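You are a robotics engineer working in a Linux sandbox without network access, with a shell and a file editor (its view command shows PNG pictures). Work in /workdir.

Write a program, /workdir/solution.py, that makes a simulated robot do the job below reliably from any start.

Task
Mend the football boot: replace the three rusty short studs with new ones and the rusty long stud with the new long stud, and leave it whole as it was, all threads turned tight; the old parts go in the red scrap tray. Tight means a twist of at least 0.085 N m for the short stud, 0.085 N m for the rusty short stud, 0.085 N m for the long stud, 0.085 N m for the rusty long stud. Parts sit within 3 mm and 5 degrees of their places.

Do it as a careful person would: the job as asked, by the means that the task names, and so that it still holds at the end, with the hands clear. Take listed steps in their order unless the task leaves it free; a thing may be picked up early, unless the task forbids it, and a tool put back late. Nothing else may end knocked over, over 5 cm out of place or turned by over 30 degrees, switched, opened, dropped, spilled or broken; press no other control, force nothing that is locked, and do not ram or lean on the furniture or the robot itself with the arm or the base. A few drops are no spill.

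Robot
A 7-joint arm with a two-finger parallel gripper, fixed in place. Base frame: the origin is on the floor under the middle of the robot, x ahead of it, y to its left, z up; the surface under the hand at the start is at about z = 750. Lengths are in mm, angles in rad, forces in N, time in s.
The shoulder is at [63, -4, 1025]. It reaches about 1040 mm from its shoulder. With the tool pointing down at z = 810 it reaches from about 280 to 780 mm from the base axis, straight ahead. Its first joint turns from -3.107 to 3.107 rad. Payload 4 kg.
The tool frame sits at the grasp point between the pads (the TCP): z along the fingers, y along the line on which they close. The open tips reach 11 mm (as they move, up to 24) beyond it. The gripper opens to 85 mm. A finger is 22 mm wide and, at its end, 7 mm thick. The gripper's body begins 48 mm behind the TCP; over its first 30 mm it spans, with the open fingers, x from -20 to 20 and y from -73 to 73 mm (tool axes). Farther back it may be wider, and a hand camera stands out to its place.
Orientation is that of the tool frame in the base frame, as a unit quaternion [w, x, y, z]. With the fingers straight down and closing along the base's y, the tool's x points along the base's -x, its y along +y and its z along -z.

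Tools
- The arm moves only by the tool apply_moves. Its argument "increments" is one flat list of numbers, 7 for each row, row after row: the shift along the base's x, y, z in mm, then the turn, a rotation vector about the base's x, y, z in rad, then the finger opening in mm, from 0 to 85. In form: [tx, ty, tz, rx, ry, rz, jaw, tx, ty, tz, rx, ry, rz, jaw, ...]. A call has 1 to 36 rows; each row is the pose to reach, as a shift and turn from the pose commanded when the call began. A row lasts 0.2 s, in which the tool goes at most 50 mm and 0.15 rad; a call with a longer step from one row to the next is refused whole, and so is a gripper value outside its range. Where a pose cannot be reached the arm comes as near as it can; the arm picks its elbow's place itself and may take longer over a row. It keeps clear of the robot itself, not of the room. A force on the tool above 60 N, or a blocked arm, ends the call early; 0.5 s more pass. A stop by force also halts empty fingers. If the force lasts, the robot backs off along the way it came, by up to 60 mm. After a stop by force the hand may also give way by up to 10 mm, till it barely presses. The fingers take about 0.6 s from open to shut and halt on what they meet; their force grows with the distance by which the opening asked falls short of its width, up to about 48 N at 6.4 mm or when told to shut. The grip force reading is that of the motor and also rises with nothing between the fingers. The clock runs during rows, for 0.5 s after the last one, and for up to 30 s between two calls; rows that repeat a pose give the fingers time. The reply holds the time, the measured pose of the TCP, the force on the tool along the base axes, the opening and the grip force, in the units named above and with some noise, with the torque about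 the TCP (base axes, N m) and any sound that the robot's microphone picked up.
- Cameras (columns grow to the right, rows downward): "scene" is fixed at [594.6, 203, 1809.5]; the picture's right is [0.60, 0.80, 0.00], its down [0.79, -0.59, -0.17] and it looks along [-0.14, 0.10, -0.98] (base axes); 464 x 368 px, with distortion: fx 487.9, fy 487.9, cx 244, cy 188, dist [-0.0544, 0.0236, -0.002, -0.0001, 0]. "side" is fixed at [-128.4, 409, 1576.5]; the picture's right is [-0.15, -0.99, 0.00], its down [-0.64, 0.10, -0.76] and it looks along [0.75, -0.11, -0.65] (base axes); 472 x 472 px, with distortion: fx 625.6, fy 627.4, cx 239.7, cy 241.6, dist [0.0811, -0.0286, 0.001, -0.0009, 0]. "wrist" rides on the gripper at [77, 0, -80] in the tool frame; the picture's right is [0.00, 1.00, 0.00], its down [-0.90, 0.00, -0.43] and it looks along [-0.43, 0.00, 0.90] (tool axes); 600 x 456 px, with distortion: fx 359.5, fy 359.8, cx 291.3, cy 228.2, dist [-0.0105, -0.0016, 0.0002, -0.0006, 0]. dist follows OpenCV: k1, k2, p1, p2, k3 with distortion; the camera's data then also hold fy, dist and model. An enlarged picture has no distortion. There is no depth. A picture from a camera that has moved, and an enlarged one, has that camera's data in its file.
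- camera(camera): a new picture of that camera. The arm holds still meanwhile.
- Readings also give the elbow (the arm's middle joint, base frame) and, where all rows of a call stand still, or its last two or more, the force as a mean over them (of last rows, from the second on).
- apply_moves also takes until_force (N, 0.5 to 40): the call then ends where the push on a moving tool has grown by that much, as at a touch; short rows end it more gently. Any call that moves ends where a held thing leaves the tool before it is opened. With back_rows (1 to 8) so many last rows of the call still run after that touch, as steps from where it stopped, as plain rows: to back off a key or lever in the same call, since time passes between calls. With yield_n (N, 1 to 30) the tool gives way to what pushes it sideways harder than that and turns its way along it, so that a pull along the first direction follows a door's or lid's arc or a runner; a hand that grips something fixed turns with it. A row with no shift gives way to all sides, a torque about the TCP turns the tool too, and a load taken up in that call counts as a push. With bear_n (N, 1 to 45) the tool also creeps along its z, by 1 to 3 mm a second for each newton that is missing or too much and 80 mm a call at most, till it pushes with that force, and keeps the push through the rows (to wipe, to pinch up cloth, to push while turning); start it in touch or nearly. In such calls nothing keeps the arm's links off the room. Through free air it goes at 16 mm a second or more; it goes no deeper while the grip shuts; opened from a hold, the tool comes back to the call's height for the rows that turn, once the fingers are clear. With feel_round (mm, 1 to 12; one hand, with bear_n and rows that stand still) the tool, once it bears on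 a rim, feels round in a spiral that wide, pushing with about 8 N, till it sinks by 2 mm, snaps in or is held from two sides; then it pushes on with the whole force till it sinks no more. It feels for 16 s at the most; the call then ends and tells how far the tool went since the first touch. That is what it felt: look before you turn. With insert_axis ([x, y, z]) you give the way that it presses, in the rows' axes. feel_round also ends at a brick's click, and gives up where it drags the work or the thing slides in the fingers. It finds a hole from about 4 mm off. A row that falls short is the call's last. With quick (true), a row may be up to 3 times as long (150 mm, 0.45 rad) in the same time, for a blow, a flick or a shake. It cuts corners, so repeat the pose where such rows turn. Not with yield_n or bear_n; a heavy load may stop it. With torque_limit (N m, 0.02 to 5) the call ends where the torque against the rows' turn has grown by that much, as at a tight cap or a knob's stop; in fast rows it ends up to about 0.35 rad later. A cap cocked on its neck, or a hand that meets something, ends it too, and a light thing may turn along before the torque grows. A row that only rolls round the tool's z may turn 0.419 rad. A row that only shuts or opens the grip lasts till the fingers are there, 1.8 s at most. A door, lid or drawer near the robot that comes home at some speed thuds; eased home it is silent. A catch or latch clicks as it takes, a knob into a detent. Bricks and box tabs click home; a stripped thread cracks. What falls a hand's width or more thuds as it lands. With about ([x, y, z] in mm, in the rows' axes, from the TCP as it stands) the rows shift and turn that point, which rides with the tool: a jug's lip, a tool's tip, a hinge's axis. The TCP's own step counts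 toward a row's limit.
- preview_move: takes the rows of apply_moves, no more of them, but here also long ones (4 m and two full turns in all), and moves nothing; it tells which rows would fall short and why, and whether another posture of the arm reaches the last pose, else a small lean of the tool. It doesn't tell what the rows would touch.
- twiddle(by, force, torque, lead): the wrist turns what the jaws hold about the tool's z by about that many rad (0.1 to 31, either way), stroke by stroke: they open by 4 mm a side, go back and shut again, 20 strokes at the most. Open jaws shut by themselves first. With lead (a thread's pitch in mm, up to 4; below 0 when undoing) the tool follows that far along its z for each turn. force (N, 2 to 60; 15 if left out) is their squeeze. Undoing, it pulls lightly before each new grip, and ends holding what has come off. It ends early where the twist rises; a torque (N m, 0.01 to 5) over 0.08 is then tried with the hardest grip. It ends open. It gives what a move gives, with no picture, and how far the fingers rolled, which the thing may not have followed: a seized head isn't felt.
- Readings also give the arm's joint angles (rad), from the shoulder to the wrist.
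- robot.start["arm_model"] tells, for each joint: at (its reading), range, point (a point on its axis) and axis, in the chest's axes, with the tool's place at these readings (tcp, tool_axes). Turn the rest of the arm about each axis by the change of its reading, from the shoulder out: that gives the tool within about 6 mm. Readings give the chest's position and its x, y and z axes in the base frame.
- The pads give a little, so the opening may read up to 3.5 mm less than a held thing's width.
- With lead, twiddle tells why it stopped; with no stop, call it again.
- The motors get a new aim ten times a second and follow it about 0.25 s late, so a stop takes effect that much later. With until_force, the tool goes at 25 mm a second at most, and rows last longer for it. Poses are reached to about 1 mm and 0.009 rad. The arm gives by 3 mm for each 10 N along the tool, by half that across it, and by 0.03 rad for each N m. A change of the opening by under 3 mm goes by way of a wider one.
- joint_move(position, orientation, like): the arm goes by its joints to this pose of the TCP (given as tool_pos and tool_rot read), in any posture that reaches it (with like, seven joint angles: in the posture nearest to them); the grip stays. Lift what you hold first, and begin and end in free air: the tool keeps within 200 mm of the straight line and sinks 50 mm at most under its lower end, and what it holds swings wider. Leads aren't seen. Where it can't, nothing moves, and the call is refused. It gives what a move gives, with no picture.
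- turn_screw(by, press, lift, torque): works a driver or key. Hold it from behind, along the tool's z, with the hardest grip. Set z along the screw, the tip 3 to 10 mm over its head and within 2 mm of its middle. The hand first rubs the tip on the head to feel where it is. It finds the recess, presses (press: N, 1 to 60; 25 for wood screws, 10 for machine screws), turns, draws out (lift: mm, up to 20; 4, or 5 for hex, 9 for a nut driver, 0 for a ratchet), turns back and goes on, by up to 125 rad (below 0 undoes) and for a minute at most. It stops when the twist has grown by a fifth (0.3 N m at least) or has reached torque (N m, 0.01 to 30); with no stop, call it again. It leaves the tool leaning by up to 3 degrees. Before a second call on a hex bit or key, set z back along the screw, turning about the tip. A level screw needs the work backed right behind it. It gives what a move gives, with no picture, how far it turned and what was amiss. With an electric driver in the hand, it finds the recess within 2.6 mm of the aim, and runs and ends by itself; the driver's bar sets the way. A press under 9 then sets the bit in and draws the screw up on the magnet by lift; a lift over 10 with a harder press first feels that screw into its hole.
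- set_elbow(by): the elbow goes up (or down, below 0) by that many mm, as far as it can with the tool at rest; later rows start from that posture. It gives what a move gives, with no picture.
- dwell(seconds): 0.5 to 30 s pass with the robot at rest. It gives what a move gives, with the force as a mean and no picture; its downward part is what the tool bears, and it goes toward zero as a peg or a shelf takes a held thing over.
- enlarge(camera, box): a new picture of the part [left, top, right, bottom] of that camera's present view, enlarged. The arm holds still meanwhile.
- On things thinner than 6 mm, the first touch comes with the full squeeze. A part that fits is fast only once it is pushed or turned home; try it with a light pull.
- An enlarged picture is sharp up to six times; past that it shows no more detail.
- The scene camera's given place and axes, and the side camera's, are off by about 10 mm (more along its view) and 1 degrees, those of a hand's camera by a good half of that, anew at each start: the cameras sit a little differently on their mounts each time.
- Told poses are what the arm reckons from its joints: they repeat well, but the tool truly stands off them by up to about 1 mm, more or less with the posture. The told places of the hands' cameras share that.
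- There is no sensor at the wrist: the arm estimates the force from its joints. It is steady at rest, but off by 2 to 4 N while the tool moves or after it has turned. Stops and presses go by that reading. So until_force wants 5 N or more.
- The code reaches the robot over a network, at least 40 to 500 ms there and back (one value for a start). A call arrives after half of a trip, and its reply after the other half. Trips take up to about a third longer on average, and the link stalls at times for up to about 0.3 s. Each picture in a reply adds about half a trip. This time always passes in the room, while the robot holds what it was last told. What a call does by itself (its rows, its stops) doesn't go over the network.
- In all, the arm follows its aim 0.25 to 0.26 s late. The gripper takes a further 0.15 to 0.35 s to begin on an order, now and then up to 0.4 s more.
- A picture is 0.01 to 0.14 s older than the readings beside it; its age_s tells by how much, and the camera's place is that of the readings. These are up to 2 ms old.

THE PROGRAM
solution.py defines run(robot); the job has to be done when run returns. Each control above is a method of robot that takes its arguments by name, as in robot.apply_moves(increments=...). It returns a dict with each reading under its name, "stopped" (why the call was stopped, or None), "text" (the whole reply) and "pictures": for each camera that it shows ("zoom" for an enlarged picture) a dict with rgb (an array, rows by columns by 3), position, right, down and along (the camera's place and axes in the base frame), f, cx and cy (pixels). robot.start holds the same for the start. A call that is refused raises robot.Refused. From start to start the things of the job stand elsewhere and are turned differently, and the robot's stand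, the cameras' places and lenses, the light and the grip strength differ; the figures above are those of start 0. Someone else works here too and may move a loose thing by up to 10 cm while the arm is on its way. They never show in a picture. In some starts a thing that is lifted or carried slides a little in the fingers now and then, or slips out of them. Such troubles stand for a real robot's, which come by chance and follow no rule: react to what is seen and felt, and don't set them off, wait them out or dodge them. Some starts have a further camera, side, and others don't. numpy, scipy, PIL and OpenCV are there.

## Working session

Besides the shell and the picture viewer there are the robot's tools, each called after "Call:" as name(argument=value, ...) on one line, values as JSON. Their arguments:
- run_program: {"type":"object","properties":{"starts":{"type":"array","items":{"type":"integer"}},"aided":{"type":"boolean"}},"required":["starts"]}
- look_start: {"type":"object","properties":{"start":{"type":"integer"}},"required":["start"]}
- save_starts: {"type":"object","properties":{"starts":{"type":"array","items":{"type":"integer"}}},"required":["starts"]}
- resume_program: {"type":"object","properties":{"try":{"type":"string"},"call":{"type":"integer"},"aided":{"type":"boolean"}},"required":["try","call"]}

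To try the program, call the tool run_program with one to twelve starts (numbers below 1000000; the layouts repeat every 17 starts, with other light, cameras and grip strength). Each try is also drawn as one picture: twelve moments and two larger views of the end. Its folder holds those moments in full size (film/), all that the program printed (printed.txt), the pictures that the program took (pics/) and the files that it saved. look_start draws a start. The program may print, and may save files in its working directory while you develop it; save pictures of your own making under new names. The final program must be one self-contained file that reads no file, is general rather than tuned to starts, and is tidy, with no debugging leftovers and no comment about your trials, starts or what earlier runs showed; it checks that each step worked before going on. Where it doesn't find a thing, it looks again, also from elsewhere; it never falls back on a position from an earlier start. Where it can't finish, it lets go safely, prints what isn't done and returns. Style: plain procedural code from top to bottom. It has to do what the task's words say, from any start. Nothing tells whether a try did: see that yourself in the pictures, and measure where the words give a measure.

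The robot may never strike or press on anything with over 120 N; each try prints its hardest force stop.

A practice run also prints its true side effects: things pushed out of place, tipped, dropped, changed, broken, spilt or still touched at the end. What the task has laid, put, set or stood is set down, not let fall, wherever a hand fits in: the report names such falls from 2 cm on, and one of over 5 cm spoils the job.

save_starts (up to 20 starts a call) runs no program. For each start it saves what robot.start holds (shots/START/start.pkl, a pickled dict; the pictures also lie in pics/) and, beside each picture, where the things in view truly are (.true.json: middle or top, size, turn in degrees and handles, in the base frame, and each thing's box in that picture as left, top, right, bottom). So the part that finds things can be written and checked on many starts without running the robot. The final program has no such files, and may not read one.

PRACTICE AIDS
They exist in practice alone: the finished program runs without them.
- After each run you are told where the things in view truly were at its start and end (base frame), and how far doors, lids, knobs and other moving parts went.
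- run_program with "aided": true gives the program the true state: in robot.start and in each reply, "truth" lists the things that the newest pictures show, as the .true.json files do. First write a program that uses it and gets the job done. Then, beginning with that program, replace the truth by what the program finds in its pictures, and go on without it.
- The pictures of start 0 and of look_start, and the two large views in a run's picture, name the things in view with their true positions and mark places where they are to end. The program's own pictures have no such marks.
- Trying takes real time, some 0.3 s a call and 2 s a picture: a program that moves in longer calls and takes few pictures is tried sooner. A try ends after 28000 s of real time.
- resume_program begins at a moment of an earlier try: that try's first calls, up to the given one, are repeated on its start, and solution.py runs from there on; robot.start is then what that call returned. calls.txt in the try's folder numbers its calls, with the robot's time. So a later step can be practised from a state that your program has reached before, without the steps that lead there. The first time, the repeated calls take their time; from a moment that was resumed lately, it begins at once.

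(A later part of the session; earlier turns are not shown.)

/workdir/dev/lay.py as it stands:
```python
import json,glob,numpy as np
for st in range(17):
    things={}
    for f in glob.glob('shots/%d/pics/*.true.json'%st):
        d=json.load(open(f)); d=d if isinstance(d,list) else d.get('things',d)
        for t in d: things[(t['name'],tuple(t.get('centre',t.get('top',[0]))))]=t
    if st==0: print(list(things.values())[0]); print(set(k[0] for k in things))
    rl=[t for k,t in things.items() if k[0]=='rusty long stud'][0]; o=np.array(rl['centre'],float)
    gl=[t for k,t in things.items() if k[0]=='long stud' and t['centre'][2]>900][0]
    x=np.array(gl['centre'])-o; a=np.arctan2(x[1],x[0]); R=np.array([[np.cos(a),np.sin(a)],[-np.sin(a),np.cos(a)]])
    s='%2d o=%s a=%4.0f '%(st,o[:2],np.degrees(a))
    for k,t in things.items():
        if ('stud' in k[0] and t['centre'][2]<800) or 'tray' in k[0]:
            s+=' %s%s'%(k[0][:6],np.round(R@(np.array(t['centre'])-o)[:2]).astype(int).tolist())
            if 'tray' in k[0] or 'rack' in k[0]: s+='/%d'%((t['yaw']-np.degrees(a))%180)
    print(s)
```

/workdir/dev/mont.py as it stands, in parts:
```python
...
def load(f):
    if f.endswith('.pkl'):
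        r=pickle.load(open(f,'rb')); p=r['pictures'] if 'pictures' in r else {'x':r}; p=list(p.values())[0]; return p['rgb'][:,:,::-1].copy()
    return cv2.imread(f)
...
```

```bash
cd /workdir; cut -c1-420 runs/009_start15/log.txt | head -90
```

```text
move | t: 152.9 ; tool_pos: [555.1, -137.6, 969.9] ; tool_rot: [0.0, 0.001, 1.0, 0.001] ; wrist_force: [0.0, -0.4, -0.2] ; torque: [0.12, 0.05, -0.09] ; width: 16.0 ; grasp_force: 48.7 ; joint angles: [-0.852, 0.855, -1.23, 1.342, 0.796, 1.473, 2.817]
move | t: 154.0 ; tool_pos: [558.0, -138.2, 948.3] ; tool_rot: [0.0, 0.0, 1.0, -0.002] ; wrist_force: [0.1, -1.4, 3.1] ; torque: [0.09, 0.07, 0.0] ; width: 16.0 ; grasp_force: 48.9 ; joint angles: [-0.845, 0.88, -1.21, 1.372, 0.819, 1.429, 2.801]
settle [0.  0.2 0.7] | t: 154.9 ; tool_pos: [558.1, -138.1, 949.9] ; tool_rot: [0.0, 0.001, 1.0, -0.002] ; wrist_force: [0.0, -1.5, 1.6] ; torque: [0.13, 0.1, 0.15] ; width: 16.0 ; grasp_force: 48.8 ; joint angles: [-0.845, 0.878, -1.21, 1.37, 0.817, 1.433, 2.801]
settle [-0.1  0.1 -0.9] | t: 155.8 ; tool_pos: [558.3, -138.3, 948.8] ; tool_rot: [0.0, 0.001, 1.0, -0.002] ; wrist_force: [0.0, -1.3, 1.9] ; torque: [0.19, 0.08, 0.12] ; width: 16.0 ; grasp_force: 49.1 ; joint angles: [-0.845, 0.878, -1.21, 1.372, 0.819, 1.429, 2.8]
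settle [-0.3  0.3  0.2] | t: 156.8 ; tool_pos: [558.3, -138.3, 948.9] ; tool_rot: [0.0, 0.001, 1.0, -0.002] ; wrist_force: [-0.2, -1.4, 2.0] ; torque: [0.16, 0.04, 0.2] ; width: 16.0 ; grasp_force: 48.9 ; joint angles: [-0.845, 0.878, -1.21, 1.372, 0.817, 1.429, 2.8]
dwell | t: 158.0 ; tool_pos: [558.3, -138.2, 948.9] ; tool_rot: [0.0, 0.001, 1.0, -0.002] ; wrist_force: [-0.1, -1.3, 1.9] ; mean force: [-0.14, -1.25, 1.93] ; torque: [0.11, 0.01, 0.17] ; width: 16.0 ; grasp_force: 49.0 ; joint angles: [-0.845, 0.878, -1.21, 1.372, 0.817, 1.429, 2.8]
touch 3.0 | t: 160.8 ; tool_pos: [556.5, -137.7, 945.0] ; tool_rot: [-0.001, 0.0, 1.0, -0.001] ; wrist_force: [-2.0, 0.8, 0.6] ; torque: [0.17, 0.21, 0.03] ; width: 16.0 ; grasp_force: 49.1 ; joint angles: [-0.846, 0.881, -1.208, 1.382, 0.819, 1.422, 2.798] ; stopped in row 10: the force on the tool changed by as much as was asked; the commanded pose now lies on the row's line, as far along as the tool got
dwell | t: 162.0 ; tool_pos: [556.5, -137.7, 945.0] ; tool_rot: [-0.001, 0.001, 1.0, -0.001] ; wrist_force: [-1.9, 0.8, 0.5] ; mean force: [-1.91, 0.87, 0.55] ; torque: [0.11, 0.22, 0.01] ; width: 16.0 ; grasp_force: 48.3 ; joint angles: [-0.846, 0.881, -1.206, 1.382, 0.819, 1.422, 2.796]
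    TRUTH rusty short stud [555.0, -138.0, 923.0] 30.0 0 [912.0, 934.0]
move | t: 163.5 ; tool_pos: [558.0, -138.4, 949.4] ; tool_rot: [0.001, 0.001, 1.0, -0.002] ; wrist_force: [0.2, 0.6, -1.5] ; torque: [0.01, 0.02, -0.22] ; width: 16.0 ; grasp_force: 48.4 ; joint angles: [-0.845, 0.876, -1.208, 1.372, 0.817, 1.429, 2.801]
settle [-1.8  0.4 -0.4] | t: 164.4 ; tool_pos: [556.0, -138.2, 948.7] ; tool_rot: [0.001, 0.001, 1.0, -0.002] ; wrist_force: [1.4, 0.7, -1.5] ; torque: [-0.03, 0.25, -0.05] ; width: 16.0 ; grasp_force: 48.8 ; joint angles: [-0.85, 0.874, -1.21, 1.381, 0.815, 1.426, 2.798]
settle [0.2 0.2 0.3] | t: 165.3 ; tool_pos: [555.9, -138.1, 948.5] ; tool_rot: [0.0, 0.001, 1.0, -0.002] ; wrist_force: [1.1, 0.6, -1.5] ; torque: [-0.08, 0.22, -0.09] ; width: 16.0 ; grasp_force: 48.5 ; joint angles: [-0.848, 0.874, -1.21, 1.381, 0.815, 1.426, 2.798]
settle [0.3 0.1 0.5] | t: 166.2 ; tool_pos: [556.9, -137.5, 949.3] ; tool_rot: [0.0, 0.001, 1.0, -0.002] ; wrist_force: [0.4, 0.5, -2.1] ; torque: [-0.05, -0.02, -0.02] ; width: 16.0 ; grasp_force: 48.6 ; joint angles: [-0.846, 0.874, -1.21, 1.377, 0.815, 1.428, 2.8]
dwell | t: 167.5 ; tool_pos: [556.8, -137.6, 949.2] ; tool_rot: [0.0, 0.001, 1.0, -0.002] ; wrist_force: [0.5, 0.8, -1.9] ; mean force: [0.42, 0.66, -2.07] ; torque: [-0.11, 0.0, 0.0] ; width: 16.0 ; grasp_force: 49.0 ; joint angles: [-0.846, 0.874, -1.21, 1.377, 0.815, 1.428, 2.8]
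touch 1.2 | t: 170.1 ; tool_pos: [556.2, -137.6, 945.1] ; tool_rot: [0.0, 0.001, 1.0, -0.002] ; wrist_force: [0.0, 0.4, 1.8] ; torque: [0.09, 0.06, -0.1] ; width: 16.0 ; grasp_force: 48.5 ; joint angles: [-0.848, 0.88, -1.206, 1.386, 0.819, 1.419, 2.796] ; stopped in row 10: the force on the tool changed by as much as was asked; the commanded pose now lies on the row's line, as far along as the tool got
dwell | t: 171.3 ; tool_pos: [556.2, -137.6, 945.1] ; tool_rot: [0.0, 0.001, 1.0, -0.002] ; wrist_force: [0.4, 0.6, 1.6] ; mean force: [0.29, 0.51, 1.7] ; torque: [0.04, 0.1, -0.08] ; width: 16.0 ; grasp_force: 48.6 ; joint angles: [-0.848, 0.878, -1.206, 1.386, 0.819, 1.419, 2.796]
    TRUTH rusty short stud [555.0, -138.0, 923.0] 30.0 0 [912.0, 934.0]
move | t: 172.8 ; tool_pos: [555.4, -138.3, 949.4] ; tool_rot: [0.0, 0.001, 1.0, -0.002] ; wrist_force: [0.1, 0.8, -0.7] ; torque: [-0.02, 0.12, -0.15] ; width: 16.0 ; grasp_force: 48.6 ; joint angles: [-0.85, 0.873, -1.21, 1.382, 0.813, 1.426, 2.8]
settle [-0.4  0.3 -0.4] | t: 173.7 ; tool_pos: [555.2, -137.1, 949.0] ; tool_rot: [0.0, 0.001, 1.0, -0.002] ; wrist_force: [0.3, 0.7, -0.5] ; torque: [0.09, 0.22, -0.08] ; width: 16.0 ; grasp_force: 48.7 ; joint angles: [-0.85, 0.873, -1.21, 1.384, 0.813, 1.424, 2.798]
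settle [-0.2 -0.9  0. ] | t: 174.7 ; tool_pos: [554.6, -139.0, 947.9] ; tool_rot: [0.0, 0.001, 1.0, -0.002] ; wrist_force: [0.0, 2.2, -0.4] ; torque: [-0.34, 0.27, -0.04] ; width: 16.0 ; grasp_force: 48.5 ; joint angles: [-0.853, 0.873, -1.21, 1.386, 0.813, 1.422, 2.8]
settle [0.4 1.  1.1] | t: 175.6 ; tool_pos: [555.1, -137.3, 949.5] ; tool_rot: [0.0, 0.001, 1.0, -0.002] ; wrist_force: [-0.2, 1.2, -0.3] ; torque: [-0.24, 0.06, -0.19] ; width: 16.0 ; grasp_force: 48.5 ; joint angles: [-0.85, 0.871, -1.21, 1.384, 0.813, 1.424, 2.798]
dwell | t: 176.8 ; tool_pos: [555.0, -137.4, 949.3] ; tool_rot: [0.0, 0.001, 1.0, -0.002] ; wrist_force: [-0.4, 1.3, 0.0] ; mean force: [-0.34, 1.33, -0.11] ; torque: [-0.21, -0.06, -0.14] ; width: 16.0 ; grasp_force: 49.1 ; joint angles: [-0.85, 0.871, -1.21, 1.384, 0.812, 1.424, 2.798]
touch 0.0 | t: 179.2 ; tool_pos: [555.4, -137.8, 946.8] ; tool_rot: [0.0, 0.001, 1.0, -0.002] ; wrist_force: [0.9, -0.7, 0.5] ; torque: [0.16, 0.1, 0.02] ; width: 16.0 ; grasp_force: 48.5 ; joint angles: [-0.848, 0.874, -1.206, 1.388, 0.815, 1.419, 2.796] ; stopped in row 8: the force on the tool changed by as much as was asked; the commanded pose now lies on the row's line, as far along as the tool got
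dwell | t: 180.4 ; tool_pos: [555.2, -137.7, 947.0] ; tool_rot: [0.0, 0.001, 1.0, -0.002] ; wrist_force: [0.2, -0.4, 0.6] ; mean force: [0.41, -0.49, 0.5] ; torque: [0.13, 0.2, -0.1] ; width: 16.0 ; grasp_force: 48.6 ; joint angles: [-0.85, 0.874, -1.206, 1.388, 0.815, 1.421, 2.796]
    TRUTH rusty short stud [555.0, -138.0, 925.0] 30.0 0 [914.0, 936.0]
press | t: 182.0 ; tool_pos: [555.4, -137.6, 946.1] ; tool_rot: [0.0, 0.001, 1.0, -0.002] ; wrist_force: [0.6, -0.6, 0.6] ; mean force: [0.4, -0.6, 0.55] ; torque: [0.04, 0.14, 0.04] ; width: 16.0 ; grasp_force: 48.8 ; joint angles: [-0.85, 0.874, -1.206, 1.388, 0.815, 1.417, 2.796]
do | t: 186.7 ; tool_pos: [555.3, -137.7, 944.7] ; tool_rot: [-0.002, 0.866, -0.501, 0.002] ; wrist_force: [-2.3, -1.3, -1.1] ; torque: [0.39, -0.21, 0.23] ; width: 16.0 ; grasp_force: 49.1 ; joint angles: [-0.389, 0.576, -0.19, 1.415, 0.112, 1.157, -0.864]
    TRUTH rusty short stud [555.0, -138.0, 922.0] 150.0 0 [911.0, 933.0]
dwell | t: 188.2 ; tool_pos: [555.3, -137.7, 944.7] ; tool_rot: [-0.002, 0.866, -0.499, 0.002] ; wrist_force: [-2.3, -1.1, -1.0] ; mean force: [-2.28, -1.12, -0.97] ; torque: [0.39, -0.18, 0.27] ; width: 16.0 ; grasp_force: 48.7 ; joint angles: [-0.391, 0.576, -0.192, 1.415, 0.112, 1.157, -0.86]
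unpress | t: 189.8 ; tool_pos: [555.4, -137.7, 944.7] ; tool_rot: [-0.002, 0.866, -0.499, 0.002] ; wrist_force: [-1.8, -1.5, -6.1] ; mean force: [-1.59, -1.4, -5.2] ; torque: [0.42, -0.23, 0.21] ; width: 16.0 ; grasp_force: 48.8 ; joint angles: [-0.391, 0.576, -0.192, 1.415, 0.112, 1.159, -0.86]
pull | t: 191.3 ; tool_pos: [555.4, -137.7, 944.7] ; tool_rot: [-0.002, 0.866, -0.499, 0.002] ; wrist_force: [-2.0, -1.4, -12.1] ; mean force: [-1.62, -1.49, -11.23] ; torque: [0.47, -0.24, 0.32] ; width: 16.0 ; grasp_force: 48.7 ; joint angles: [-0.391, 0.574, -0.192, 1.415, 0.11, 1.157, -0.86]
    TRUTH rusty short stud [555.0, -138.0, 922.0] 150.0 0 [911.0, 933.0]
unpull | t: 193.2 ; tool_pos: [555.4, -137.7, 944.8] ; tool_rot: [-0.002, 0.866, -0.499, 0.002] ; wrist_force: [-3.5, -1.1, -7.4] ; mean force: [-3.5, -1.09, -8.32] ; torque: [0.34, -0.23, 0.3] ; width: 16.0 ; grasp_force: 49.3 ; joint angles: [-0.391, 0.574, -0.192, 1.415, 0.112, 1.157, -0.86]
open | t: 195.4 ; tool_pos: [555.4, -137.8, 945.0] ; tool_rot: [-0.002, 0.866, -0.499, 0.002] ; wrist_force: [-2.4, -1.3, -0.8] ; mean force: [-2.94, -1.28, -1.37] ; torque: [0.36, -0.12, 0.26] ; width: 23.7 ; grasp_force: 0.1 ; joint angles: [-0.389, 0.574, -0.19, 1.415, 0.112, 1.157, -0.86]
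back | t: 199.9 ; tool_pos: [554.9, -137.2, 946.6] ; tool_rot: [-0.001, 0.001, 1.0, 0.001] ; wrist_force: [-0.3, -1.4, 0.8] ; torque: [0.13, 0.0, 0.07] ; width: 23.7 ; grasp_force: 0.1 ; joint angles: [-0.845, 0.864, -1.183, 1.386, 0.792, 1.408, 2.81]
shut | t: 201.9 ; tool_pos: [555.2, -137.8, 946.6] ; tool_rot: [-0.001, 0.002, 1.0, 0.0] ; wrist_force: [-0.3, -1.8, 0.8] ; mean force: [-0.34, -2.22, 0.91] ; torque: [0.1, -0.01, 0.07] ; width: 16.0 ; grasp_force: 28.1 ; joint angles: [-0.843, 0.862, -1.182, 1.384, 0.792, 1.408, 2.81]
do | t: 206.5 ; tool_pos: [555.5, -138.1, 946.1] ; tool_rot: [-0.001, 0.865, -0.502, 0.002] ; wrist_force: [-1.4, -3.7, -0.6] ; torque: [0.31, -0.19, 0.32] ; width: 16.0 ; grasp_force: 29.3 ; joint angles: [-0.375, 0.572, -0.168, 1.412, 0.098, 1.161, -0.857]
open | t: 207.8 ; tool_pos: [555.1, -137.0, 946.0] ; tool_rot: [-0.001, 0.865, -0.502, 0.002] ; wrist_force: [-2.2, -1.9, -0.6] ; mean force: [-2.07, -2.47, -0.65] ; torque: [0.46, -0.07, 0.33] ; width: 24.1 ; grasp_force: 0.1 ; joint angles: [-0.375, 0.571, -0.168, 1.415, 0.098, 1.159, -0.859]
back | t: 212.3 ; tool_pos: [555.2, -137.8, 945.5] ; tool_rot: [0.0, -0.001, 1.0, -0.001] ; wrist_force: [-0.2, -0.1, 0.8] ; torque: [0.03, 0.05, -0.13] ; width: 24.1 ; grasp_force: 0.0 ; joint angles: [-0.846, 0.866, -1.187, 1.388, 0.799, 1.408, 2.812]
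shut | t: 213.6 ; tool_pos: [555.3, -137.7, 945.4] ; tool_rot: [-0.001, 0.0, 1.0, 0.001] ; wrist_force: [-0.3, -1.1, 0.7] ; mean force: [-0.3, -0.55, 0.89] ; torque: [0.2, 0.02, 0.07] ; width: 16.0 ; grasp_force: 32.2 ; joint angles: [-0.846, 0.867, -1.185, 1.386, 0.798, 1.408, 2.812]
do | t: 218.2 ; tool_pos: [555.5, -137.9, 945.0] ; tool_rot: [0.001, 0.864, -0.503, 0.002] ; wrist_force: [-0.9, -4.8, -1.2] ; torque: [0.56, -0.12, 0.29] ; width: 16.0 ; grasp_force: 32.3 ; joint angles: [-0.374, 0.574, -0.166, 1.412, 0.099, 1.161, -0.862]
open | t: 219.7 ; tool_pos: [555.2, -136.9, 945.2] ; tool_rot: [0.001, 0.866, -0.5, 0.001] ; wrist_force: [-2.9, -2.1, -0.9] ; mean force: [-2.27, -3.12, -1.28] ; torque: [0.39, -0.14, 0.21] ; width: 24.1 ; grasp_force: 0.1 ; joint angles: [-0.374, 0.572, -0.169, 1.415, 0.101, 1.159, -0.857]
back | t: 224.2 ; tool_pos: [554.4, -137.5, 944.9] ; tool_rot: [0.0, 0.0, 1.0, 0.0] ; wrist_force: [-0.5, -1.3, 0.2] ; torque: [0.25, 0.11, -0.02] ; width: 24.1 ; grasp_force: 0.1 ; joint angles: [-0.852, 0.873, -1.201, 1.393, 0.81, 1.412, 2.8]
shut | t: 226.1 ; tool_pos: [554.9, -137.7, 945.3] ; tool_rot: [0.0, 0.002, 1.0, -0.001] ; wrist_force: [-0.3, -0.9, 0.1] ; mean force: [-0.29, -0.89, 0.22] ; torque: [0.16, -0.04, 0.0] ; width: 16.0 ; grasp_force: 29.1 ; joint angles: [-0.85, 0.873, -1.199, 1.389, 0.81, 1.412, 2.798]
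do | t: 230.6 ; tool_pos: [555.5, -138.4, 945.0] ; tool_rot: [-0.001, 0.865, -0.502, 0.003] ; wrist_force: [-1.8, -4.0, -1.1] ; torque: [0.41, -0.34, 0.1] ; width: 16.0 ; grasp_force: 29.0 ; joint angles: [-0.375, 0.572, -0.164, 1.417, 0.094, 1.154, -0.852]
open | t: 231.9 ; tool_pos: [555.2, -137.4, 944.8] ; tool_rot: [-0.001, 0.865, -0.502, 0.003] ; wrist_force: [-3.3, -2.0, -1.5] ; mean force: [-2.65, -3.0, -1.4] ; torque: [0.32, -0.3, 0.32] ; width: 24.1 ; grasp_force: 0.1 ; joint angles: [-0.374, 0.571, -0.164, 1.419, 0.094, 1.154, -0.853]
back | t: 236.6 ; tool_pos: [555.6, -137.6, 945.0] ; tool_rot: [0.002, 0.001, 1.0, -0.001] ; wrist_force: [0.4, -0.5, 0.2] ; torque: [0.11, 0.16, 0.06] ; width: 24.1 ; grasp_force: 0.2 ; joint angles: [-0.85, 0.871, -1.197, 1.391, 0.808, 1.408, 2.801]
shut | t: 238.7 ; tool_pos: [555.2, -137.8, 944.7] ; tool_rot: [0.002, 0.002, 1.0, -0.001] ; wrist_force: [0.6, -0.3, 0.4] ; mean force: [0.56, -0.22, 0.48] ; torque: [0.01, 0.34, 0.01] ; width: 16.0 ; grasp_force: 28.7 ; joint angles: [-0.852, 0.871, -1.197, 1.395, 0.808, 1.407, 2.798]
do | t: 243.2 ; tool_pos: [555.4, -138.3, 944.2] ; tool_rot: [-0.002, 0.865, -0.502, 0.002] ; wrist_force: [-1.3, -5.0, -1.0] ; torque: [0.41, -0.31, 0.26] ; width: 16.0 ; grasp_force: 28.4 ; joint angles: [-0.389, 0.574, -0.187, 1.417, 0.108, 1.154, -0.864]
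open | t: 244.5 ; tool_pos: [554.8, -137.3, 944.6] ; tool_rot: [-0.002, 0.865, -0.501, 0.002] ; wrist_force: [-2.6, -3.7, -1.1] ; mean force: [-1.92, -4.48, -1.1] ; torque: [0.51, -0.1, 0.32] ; width: 24.1 ; grasp_force: 0.0 ; joint angles: [-0.387, 0.574, -0.187, 1.419, 0.108, 1.154, -0.866]
back | t: 249.0 ; tool_pos: [555.6, -137.7, 944.4] ; tool_rot: [0.001, 0.002, 1.0, 0.001] ; wrist_force: [-1.1, -0.8, 1.2] ; torque: [0.14, -0.15, 0.1] ; width: 24.1 ; grasp_force: 0.0 ; joint angles: [-0.848, 0.871, -1.19, 1.389, 0.803, 1.405, 2.805]
shut | t: 250.9 ; tool_pos: [554.9, -137.8, 944.2] ; tool_rot: [0.0, 0.001, 1.0, 0.0] ; wrist_force: [-0.6, -0.9, 1.0] ; mean force: [-0.67, -0.93, 1.3] ; torque: [0.27, -0.04, -0.06] ; width: 16.0 ; grasp_force: 28.6 ; joint angles: [-0.85, 0.869, -1.19, 1.393, 0.801, 1.405, 2.805]
do | t: 255.4 ; tool_pos: [555.7, -138.3, 943.8] ; tool_rot: [0.0, 0.864, -0.504, 0.002] ; wrist_force: [-0.5, -3.7, -2.5] ; torque: [0.3, -0.22, 0.25] ; width: 16.0 ; grasp_force: 28.5 ; joint angles: [-0.374, 0.576, -0.166, 1.415, 0.099, 1.155, -0.862]
open | t: 257.1 ; tool_pos: [555.5, -137.6, 943.9] ; tool_rot: [-0.002, 0.866, -0.5, -0.002] ; wrist_force: [-2.9, -2.1, -2.3] ; mean force: [-2.17, -2.54, -2.57] ; torque: [0.42, -0.09, 0.41] ; width: 24.1 ; grasp_force: 0.1 ; joint angles: [-0.379, 0.579, -0.171, 1.408, 0.096, 1.164, -0.85]
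back | t: 261.6 ; tool_pos: [555.5, -137.8, 943.9] ; tool_rot: [0.002, 0.002, 1.0, 0.0] ; wrist_force: [0.5, -0.9, 0.1] ; torque: [0.2, 0.09, 0.03] ; width: 24.1 ; grasp_force: 0.1 ; joint angles: [-0.852, 0.876, -1.203, 1.395, 0.813, 1.408, 2.796]
shut | t: 263.6 ; tool_pos: [555.6, -137.9, 943.8] ; tool_rot: [0.001, 0.002, 1.0, 0.0] ; wrist_force: [0.2, -0.9, 0.5] ; mean force: [0.27, -0.99, 0.46] ; torque: [0.08, -0.01, -0.13] ; width: 16.0 ; grasp_force: 28.6 ; joint angles: [-0.852, 0.876, -1.203, 1.393, 0.813, 1.408, 2.794]
do | t: 268.1 ; tool_pos: [555.3, -137.9, 943.2] ; tool_rot: [-0.001, 0.865, -0.502, 0.003] ; wrist_force: [-1.0, -3.8, -1.3] ; torque: [0.32, -0.28, 0.1] ; width: 16.0 ; grasp_force: 28.1 ; joint angles: [-0.387, 0.574, -0.187, 1.421, 0.11, 1.15, -0.867]
open | t: 269.8 ; tool_pos: [555.3, -137.6, 943.3] ; tool_rot: [-0.004, 0.865, -0.502, -0.001] ; wrist_force: [-2.1, -1.9, -1.3] ; mean force: [-1.94, -2.34, -1.54] ; torque: [0.39, -0.17, 0.17] ; width: 24.1 ; grasp_force: 0.0 ; joint angles: [-0.391, 0.579, -0.19, 1.414, 0.105, 1.159, -0.862]
back | t: 274.3 ; tool_pos: [555.0, -137.6, 943.1] ; tool_rot: [0.001, 0.0, 1.0, 0.002] ; wrist_force: [1.1, -0.9, 2.0] ; torque: [0.3, 0.19, 0.01] ; width: 24.1 ; grasp_force: 0.0 ; joint angles: [-0.853, 0.878, -1.203, 1.393, 0.812, 1.408, 2.8]
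shut | t: 276.1 ; tool_pos: [555.1, -137.8, 943.4] ; tool_rot: [0.001, 0.002, 1.0, 0.001] ; wrist_force: [0.9, -1.4, 1.4] ; mean force: [0.97, -1.53, 1.61] ; torque: [0.19, 0.22, 0.07] ; width: 16.0 ; grasp_force: 28.5 ; joint angles: [-0.852, 0.876, -1.201, 1.393, 0.81, 1.408, 2.798]
do | t: 280.7 ; tool_pos: [555.5, -138.1, 942.9] ; tool_rot: [-0.001, 0.864, -0.504, 0.004] ; wrist_force: [-0.1, -3.4, -1.6] ; torque: [0.22, 0.03, 0.23] ; width: 16.0 ; grasp_force: 28.6 ; joint angles: [-0.377, 0.572, -0.169, 1.422, 0.101, 1.147, -0.862]
open | t: 282.0 ; tool_pos: [554.9, -137.2, 942.9] ; tool_rot: [-0.004, 0.866, -0.5, 0.0] ; wrist_force: [-2.1, -1.0, -2.1] ; mean force: [-1.1, -1.98, -2.11] ; torque: [0.31, -0.07, 0.22] ; width: 24.1 ; grasp_force: 0.1 ; joint angles: [-0.382, 0.576, -0.175, 1.417, 0.096, 1.154, -0.852]
back | t: 286.5 ; tool_pos: [555.3, -137.0, 942.5] ; tool_rot: [0.0, -0.001, 1.0, -0.002] ; wrist_force: [0.6, -1.9, 0.0] ; torque: [0.34, 0.06, 0.0] ; width: 24.1 ; grasp_force: 0.1 ; joint angles: [-0.843, 0.867, -1.182, 1.393, 0.801, 1.401, 2.805]
shut | t: 288.6 ; tool_pos: [554.9, -137.6, 943.0] ; tool_rot: [0.001, 0.001, 1.0, -0.003] ; wrist_force: [0.3, -1.6, 0.3] ; mean force: [0.46, -2.03, 0.29] ; torque: [0.22, 0.19, -0.07] ; width: 16.0 ; grasp_force: 28.8 ; joint angles: [-0.845, 0.866, -1.182, 1.396, 0.803, 1.398, 2.803]
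do | t: 293.1 ; tool_pos: [555.5, -138.3, 942.7] ; tool_rot: [-0.001, 0.866, -0.5, 0.003] ; wrist_force: [0.3, -3.2, -2.2] ; torque: [0.2, -0.1, 0.45] ; width: 16.0 ; grasp_force: 28.4 ; joint angles: [-0.391, 0.576, -0.194, 1.421, 0.115, 1.148, -0.867]
open | t: 294.6 ; tool_pos: [555.0, -137.1, 942.8] ; tool_rot: [-0.002, 0.866, -0.501, 0.001] ; wrist_force: [-2.1, -2.3, -2.5] ; mean force: [-1.34, -2.62, -2.64] ; torque: [0.35, -0.15, 0.25] ; width: 24.1 ; grasp_force: 0.1 ; joint angles: [-0.393, 0.578, -0.195, 1.417, 0.113, 1.155, -0.866]
back | t: 299.1 ; tool_pos: [554.3, -137.7, 942.6] ; tool_rot: [0.002, -0.002, 1.0, 0.0] ; wrist_force: [1.2, -2.1, 1.4] ; torque: [0.27, 0.2, 0.01] ; width: 24.1 ; grasp_force: 0.1 ; joint angles: [-0.853, 0.874, -1.199, 1.4, 0.812, 1.401, 2.803]
shut | t: 300.4 ; tool_pos: [554.5, -137.6, 942.9] ; tool_rot: [0.002, -0.001, 1.0, -0.001] ; wrist_force: [0.5, -2.5, 1.6] ; mean force: [0.82, -2.51, 1.66] ; torque: [0.37, 0.16, -0.08] ; width: 16.0 ; grasp_force: 32.2 ; joint angles: [-0.852, 0.873, -1.197, 1.4, 0.812, 1.401, 2.8]
do | t: 305.5 ; tool_pos: [555.3, -137.4, 942.2] ; tool_rot: [-0.002, 0.865, -0.502, -0.001] ; wrist_force: [-3.1, -1.5, -1.1] ; torque: [0.29, -0.28, 0.2] ; width: 16.0 ; grasp_force: 28.4 ; joint angles: [-0.384, 0.581, -0.182, 1.414, 0.103, 1.159, -0.862]
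    TRUTH rusty short stud [555.0, -138.0, 918.0] 29.0 0 [907.0, 929.0]
open | t: 307.2 ; tool_pos: [555.3, -137.4, 942.1] ; tool_rot: [-0.001, 0.866, -0.499, -0.001] ; wrist_force: [-2.6, -2.1, -1.2] ; mean force: [-2.66, -1.79, -1.26] ; torque: [0.32, -0.21, 0.28] ; width: 24.1 ; grasp_force: 0.0 ; joint angles: [-0.384, 0.581, -0.182, 1.412, 0.105, 1.161, -0.857]
back | t: 311.8 ; tool_pos: [555.6, -137.8, 941.8] ; tool_rot: [-0.002, 0.0, 1.0, -0.001] ; wrist_force: [0.0, -1.7, 0.4] ; torque: [0.19, 0.09, 0.0] ; width: 24.1 ; grasp_force: 0.1 ; joint angles: [-0.845, 0.873, -1.185, 1.391, 0.805, 1.403, 2.806]
twiddle {'by': 14.0, 'force': 30, 'lead': 0.8, 'torque': 0.13} | t: 323.4 ; tool_pos: [554.3, -137.6, 942.1] ; tool_rot: [-0.001, 0.034, 0.999, -0.002] ; wrist_force: [0.5, -2.3, 0.3] ; mean force: [0.43, -2.61, 0.29] ; torque: [0.38, 0.13, -0.01] ; width: 24.8 ; grasp_force: 0.0 ; joint angles: [-0.841, 0.859, -1.162, 1.396, 0.785, 1.391, 2.749] ; fingers rolled: 0.035 ; strokes: 2 ; stopped: the twist at the wrist 
    TRUTH rusty short stud [555.0, -138.0, 918.0] 28.0 0 [907.0, 929.0]
twiddle {'by': 2.0, 'force': 30, 'lead': 0.8, 'torque': 0.13} | t: 335.6 ; tool_pos: [554.3, -137.5, 942.3] ; tool_rot: [-0.002, 0.038, 0.999, -0.002] ; wrist_force: [0.0, -1.7, 0.3] ; mean force: [0.04, -1.93, 0.29] ; torque: [0.32, 0.11, -0.14] ; width: 24.8 ; grasp_force: 0.1 ; joint angles: [-0.838, 0.853, -1.154, 1.393, 0.778, 1.389, 2.744] ; fingers rolled: 0.035 ; strokes: 2 ; stopped: the twist at the wrist r
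    TRUTH rusty short stud [555.0, -138.0, 918.0] 28.0 0 [907.0, 929.0]
twiddle {'by': 2.0, 'force': 30, 'lead': 0.8, 'torque': 0.18} | t: 347.8 ; tool_pos: [554.5, -137.6, 942.4] ; tool_rot: [-0.002, 0.049, 0.999, -0.002] ; wrist_force: [1.2, -1.8, -0.2] ; mean force: [1.33, -1.9, -0.12] ; torque: [0.19, 0.22, -0.01] ; width: 24.8 ; grasp_force: 0.1 ; joint angles: [-0.834, 0.848, -1.143, 1.395, 0.77, 1.384, 2.73] ; fingers rolled: 0.035 ; strokes: 2 ; stopped: the twist at the wrist ro
    TRUTH rusty short stud [555.0, -138.0, 918.0] 28.0 0 [907.0, 929.0]
twiddle {'by': 2.0, 'force': 30, 'lead': 0.8, 'torque': 0.25} | t: 360.0 ; tool_pos: [554.5, -137.6, 942.6] ; tool_rot: [0.0, 0.055, 0.998, -0.001] ; wrist_force: [0.1, -1.3, 0.1] ; mean force: [0.15, -1.35, 0.19] ; torque: [0.32, 0.11, 0.05] ; width: 24.8 ; grasp_force: 0.0 ; joint angles: [-0.834, 0.843, -1.134, 1.396, 0.763, 1.375, 2.723] ; fingers rolled: 0.035 ; strokes: 2 ; stopped: the twist at the wrist rose 
    TRUTH rusty short stud [555.0, -138.0, 918.0] 28.0 0 [907.0, 929.0]
twiddle {'by': 2.0, 'force': 30, 'lead': 0.8, 'torque': 0.35} | t: 372.5 ; tool_pos: [554.3, -137.4, 942.9] ; tool_rot: [-0.001, 0.067, 0.998, -0.003] ; wrist_force: [0.0, -2.0, 1.2] ; mean force: [-0.12, -2.0, 1.24] ; torque: [0.34, 0.08, -0.08] ; width: 25.2 ; grasp_force: 0.0 ; joint angles: [-0.829, 0.834, -1.119, 1.396, 0.752, 1.37, 2.704] ; fingers rolled: 0.035 ; strokes: 2 ; stopped: the twist at the wrist ro
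    TRUTH rusty short stud [555.0, -138.0, 918.0] 28.0 0 [907.0, 929.0]
twiddle {'by': 2.0, 'force': 30, 'lead': 0.8, 'torque': 0.5} | t: 381.6 ; tool_pos: [555.6, -137.4, 942.6] ; tool_rot: [0.0, 0.871, 0.491, -0.003] ; wrist_force: [-2.3, -1.6, -1.5] ; mean force: [-2.09, -1.61, -1.27] ; torque: [0.28, -0.14, 0.15] ; width: 24.8 ; grasp_force: 0.1 ; joint angles: [-0.531, 0.618, -0.447, 1.401, 0.278, 1.187, 1.079] ; fingers rolled: 2.007 ; strokes: 2
    TRUTH rusty short stud [555.0, -138.0, 918.0] 28.0 0 [907.0, 929.0]
```

```bash
cd /workdir; sed -i "s/if ('stud' in k\[0\] and t\['centre'\]\[2\]<800) or 'tray' in k\[0\]:/t.setdefault('centre',t.get('top') or t.get('middle') or t.get('bottom') or [0,0,0])\n        if ('stud' in k[0] and t['centre'][2]<800) or 'tray' in k[0]:/" dev/lay.py; python3 dev/lay.py; python3 -c "
import json;d=json.load(open('shots/0/pics/000_scene.true.json'));print([t for t in (d if isinstance(d,list) else d['things']) if 'tray' in t['name']])"; tail -5 runs/009_start15/log.txt | cut -c380-; cat runs/009_start15/printed.txt | tail
```

```text
{'name': 'short stud', 'centre': [501.0, 268.0, 761.0], 'size': [16.0, 18.0, 22.0], 'yaw': -145.0, 'tilt': 0, 'foot_top_z': [750.0, 772.0], 'box': [244, 210, 253, 218]}
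{'short stud', 'rusty short stud', 'long stud', 'rusty long stud', 'scrap tray'}
 0 o=[504. 425.] a=  45  short [-113, -109] short [1, 117] short [30, 78] long s[60, 117] scrap [19, -250]/98
 1 o=[ 389. -398.] a= -44  short [-83, 7] short [13, 131] short [42, 92] long s[73, 129] scrap [-11, -271]/99 stud r[27, 111]/89
 2 o=[556.  94.] a=   0  short [-43, 58] short [3, 139] short [33, 101] long s[63, 139] scrap [26, -299]/90
 3 o=[504. 354.] a=  45  short [-42, -153] short [7, 120] short [33, 80] long s[66, 115] scrap [25, -298]/90
 4 o=[656.  44.] a=   0  short [-64, 175] short [9, 120] short [36, 80] long s[68, 115] scrap [-76, -224]/70
 5 o=[606.  -6.] a=   0  short [-46, -179] short [3, 125] short [36, 90] long s[62, 131] scrap [26, -299]/90
 6 o=[607. -56.] a=   0  short [-80, -161] short [0, 118] short [26, 78] long s[59, 113] scrap [-69, -252]/11 red sc[-69, -252]/11
 7 o=[556.  44.] a=   0  short [-94, 155] short [0, 131] short [32, 95] long s[60, 135] scrap [-112, -95]/133 red sc[-112, -95]/133
 8 o=[557. -56.] a=   0  short [-77, -154] short [4, 116] short [32, 77] long s[64, 113] scrap [32, -267]/1 stud r[18, 96]/87
 9 o=[607.  -6.] a=   0  short [-58, 124] short [10, 130] short [40, 92] long s[70, 130] scrap [-98, -196]/147 red sc[-98, -196]/147
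10 o=[557.  -6.] a=   0  short [-55, 109] short [13, 113] short [41, 73] long s[73, 110] scrap [-92, -188]/66
11 o=[656.  94.] a=   0  short [-60, 40] short [2, 127] short [32, 89] long s[62, 127] scrap [26, -299]/90
12 o=[656.  -6.] a=   0  short [-38, -48] short [11, 130] short [41, 92] long s[71, 130] scrap [-93, -163]/59 red sc[-93, -163]/59
13 o=[ 607. -106.] a=   0  short [-101, -190] short [11, 129] short [37, 88] long s[70, 123] scrap [25, -299]/90
14 o=[656.  94.] a=   0  short [-113, -41] short [5, 122] short [41, 89] long s[64, 132] scrap [19, -259]/68
15 o=[556.  44.] a=   0  short [-110, -71] short [11, 130] short [41, 92] long s[71, 130] scrap [26, -299]/90
16 o=[607.  -6.] a=   0  short [-62, 13] short [-1, 132] short [31, 96] long s[59, 136] scrap [-101, -110]/29 red sc[-101, -110]/29
[{'name': 'scrap tray', 'top': [694.0, 262.0, 754.0], 'size': [84.0, 104.0], 'yaw': 143.0}]

s: 2 ; stopped: the twist at the wrist rose to the torque asked for

es: 2
```

```bash
cd /workdir; grep -h -i "twiddle\|preview" runs/*/log.txt runs/*/printed.txt | sed -E 's/tool_rot[^;]*;//; s/joint angles[^;]*;//; s/torque: \[[^;]*;//; s/wrist_force[^;]*;//' | cut -c1-520 | head -24; grep -h "twiddle\|tw(" dev/e[1-6].py | head
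```

```text
preview | would fall short: row 2 (row 2: joint 4 at its end (1 is at the shoulder); short by 50.0 mm and 0.0 rad; no clear posture reaches the last pose from here; it does with the tool turned by [0.436, -0.297, 0.0] rad about the base axes)
twiddle {'by': -6.0, 'force': 30, 'lead': -0.8} | t: 147.6 ; tool_pos: [555.4, -138.1, 949.9] ;    width: 16.0 ; grasp_force: 48.5 ;  fingers rolled: -4.712 ; strokes: 2 ; stopped: it has come off its thread and is still held
twiddle {'by': 14.0, 'force': 30, 'lead': 0.8, 'torque': 0.13} | t: 323.4 ; tool_pos: [554.3, -137.6, 942.1] ;   mean force: [0.43, -2.61, 0.29] ;  width: 24.8 ; grasp_force: 0.0 ;  fingers rolled: 0.035 ; strokes: 2 ; stopped: the twist at the wrist rose to the torque asked for
twiddle {'by': 2.0, 'force': 30, 'lead': 0.8, 'torque': 0.13} | t: 335.6 ; tool_pos: [554.3, -137.5, 942.3] ;   mean force: [0.04, -1.93, 0.29] ;  width: 24.8 ; grasp_force: 0.1 ;  fingers rolled: 0.035 ; strokes: 2 ; stopped: the twist at the wrist rose to the torque asked for
twiddle {'by': 2.0, 'force': 30, 'lead': 0.8, 'torque': 0.18} | t: 347.8 ; tool_pos: [554.5, -137.6, 942.4] ;   mean force: [1.33, -1.9, -0.12] ;  width: 24.8 ; grasp_force: 0.1 ;  fingers rolled: 0.035 ; strokes: 2 ; stopped: the twist at the wrist rose to the torque asked for
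twiddle {'by': 2.0, 'force': 30, 'lead': 0.8, 'torque': 0.25} | t: 360.0 ; tool_pos: [554.5, -137.6, 942.6] ;   mean force: [0.15, -1.35, 0.19] ;  width: 24.8 ; grasp_force: 0.0 ;  fingers rolled: 0.035 ; strokes: 2 ; stopped: the twist at the wrist rose to the torque asked for
twiddle {'by': 2.0, 'force': 30, 'lead': 0.8, 'torque': 0.35} | t: 372.5 ; tool_pos: [554.3, -137.4, 942.9] ;   mean force: [-0.12, -2.0, 1.24] ;  width: 25.2 ; grasp_force: 0.0 ;  fingers rolled: 0.035 ; strokes: 2 ; stopped: the twist at the wrist rose to the torque asked for
twiddle {'by': 2.0, 'force': 30, 'lead': 0.8, 'torque': 0.5} | t: 381.6 ; tool_pos: [555.6, -137.4, 942.6] ;   mean force: [-2.09, -1.61, -1.27] ;  width: 24.8 ; grasp_force: 0.1 ;  fingers rolled: 2.007 ; strokes: 2
twiddle {'by': -3.0, 'force': 30, 'lead': -1.0} | t: 52.8 ; tool_pos: [555.2, -88.6, 938.3] ;   mean force: [-0.44, -1.91, 0.6] ;  width: 24.8 ; grasp_force: 0.1 ;  fingers rolled: -3.002 ; strokes: 3
twiddle {'by': -12.0, 'force': 30, 'lead': -1.0} | t: 126.3 ; tool_pos: [555.2, -88.0, 940.2] ;   mean force: [-0.44, -0.35, -0.35] ;  width: 24.8 ; grasp_force: 0.1 ;  fingers rolled: -12.008 ; strokes: 6
twiddle {'by': -30.0, 'force': 30, 'lead': -1.0} | t: 202.2 ; tool_pos: [554.6, -88.0, 942.4] ;   mean force: [2.58, 3.69, 1.27] ;  width: 24.8 ; grasp_force: 0.1 ;  fingers rolled: -15.01 ; strokes: 6
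twiddle {'by': -15.0, 'force': 30, 'lead': -0.8} | t: 274.3 ; tool_pos: [555.4, -87.5, 949.9] ;    width: 16.0 ; grasp_force: 51.4 ;  fingers rolled: -3.316 ; strokes: 2 ; stopped: it has come off its thread and is still held
    r=tw(by=-3.0,force=30,lead=-1.0); r=zoom('c',[555,-88,918],150); near(r,[555,-88,918])
    r=tw(by=-12.0,force=30,lead=-1.0); r=zoom('d',[555,-88,918],150); near(r,[555,-88,918])
    r=tw(by=-30.0,force=30,lead=-1.0); r=zoom('e',[555,-88,918],150); near(r,[555,-88,918])
    r=tw(by=-15.0,force=30,lead=-0.8); r=zoom('e',P,150); near(r,P)
    tw(by=-6.0,force=30,lead=-0.8); near(zoom('u2',H),H)
```

```bash
cd /workdir; python3 - <<'E'
import pickle
for st in (0,3,9):
    s=pickle.load(open('shots/%d/start.pkl'%st,'rb'))
    if st==0: print(s.keys()); print(s['arm_model'])
    print(s['chest position'] if 'chest position' in s else None, s['arm_model']['joints'][1] if isinstance(s['arm_model'],dict) and 'joints' in s['arm_model'] else '')
E
cat dev/short.sh; grep -h "preview" -A1 runs/*/log.txt | head
```

```text
dict_keys(['stopped', 'text', 't', 'tool_pos', 'tool_rot', 'wrist_force', 'torque', 'width', 'grasp_force', 'joint angles', 'elbow', 'chest position', 'chest axes', 'pictures', 'arm_model'])
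{'at': [0.60545, 0.03438, 0.03578, 1.36066, -0.00122, 1.74655, 2.57227], 'range': [[-3.05433, 3.05433], [-2.19911, 2.19911], [-3.05433, 3.05433], [0.03491, 2.53073], [-3.05433, 3.05433], [-2.04204, 2.04204], [-3.05433, 3.05433]], 'point': [[60.0, 0.0, -128.4], [63.1, -4.4, 0.0], [72.6, -5.6, 210.3], [75.1, 3.9, 420.5], [244.5, 120.0, 457.0], [332.2, 176.4, 475.5], [332.1, 176.6, 308.0]], 'axis': [[0.0, 0.0, 1.0], [-0.5691, 0.8223, 0.0], [-0.0282, -0.0195, -0.9994], [-0.5394, 0.8421, -0.0012], [-0.829, -0.5312, -0.1749], [-0.5395, 0.842, 0.0], [0.0, 0.0, 1.0]], 'slides': [False, False, False, False, False, False, False], 'tcp': [332.1, 176.6, 166.0], 'tool_axes': [[-1.0, -0.0005, 0.0], [-0.0005, 1.0, 0.0], [0.0, 0.0, -1.0]]}
[-0.0, -0.1, 1024.7] 
[0.0, -0.1, 1024.8] 
[-0.1, -0.2, 1024.8] 
#!/bin/bash
sed -e 's/; tool_rot[^;]*//' -e 's/tool_pos: //' -e 's/wrist_force/F/' -e 's/grasp_force/G/' -e 's/joint angles/q/' -e 's/torque:/T/' -e 's/mean force/mF/' -e 's/width:/w/' "$@"
preview | would fall short: row 2 (row 2: joint 4 at its end (1 is at the shoulder); short by 50.0 mm and 0.0 rad; no clear posture reaches the last pose from here; it does with the tool turned by [0.436, -0.297, 0.0] rad about the base axes)
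move | t: 9.4 ; tool_pos: [470.6, 200.0, 829.8] ; tool_rot: [0.001, 1.0, 0.0, 0.003] ; wrist_force: [2.0, -2.5, -1.8] ; torque: [0.41, -0.05, 1.02] ; width: 19.7 ; grasp_force: 0.0 ; joint angles: [0.579, 0.613, 0.188, 1.785, -0.154, 0.754, -0.312]
```

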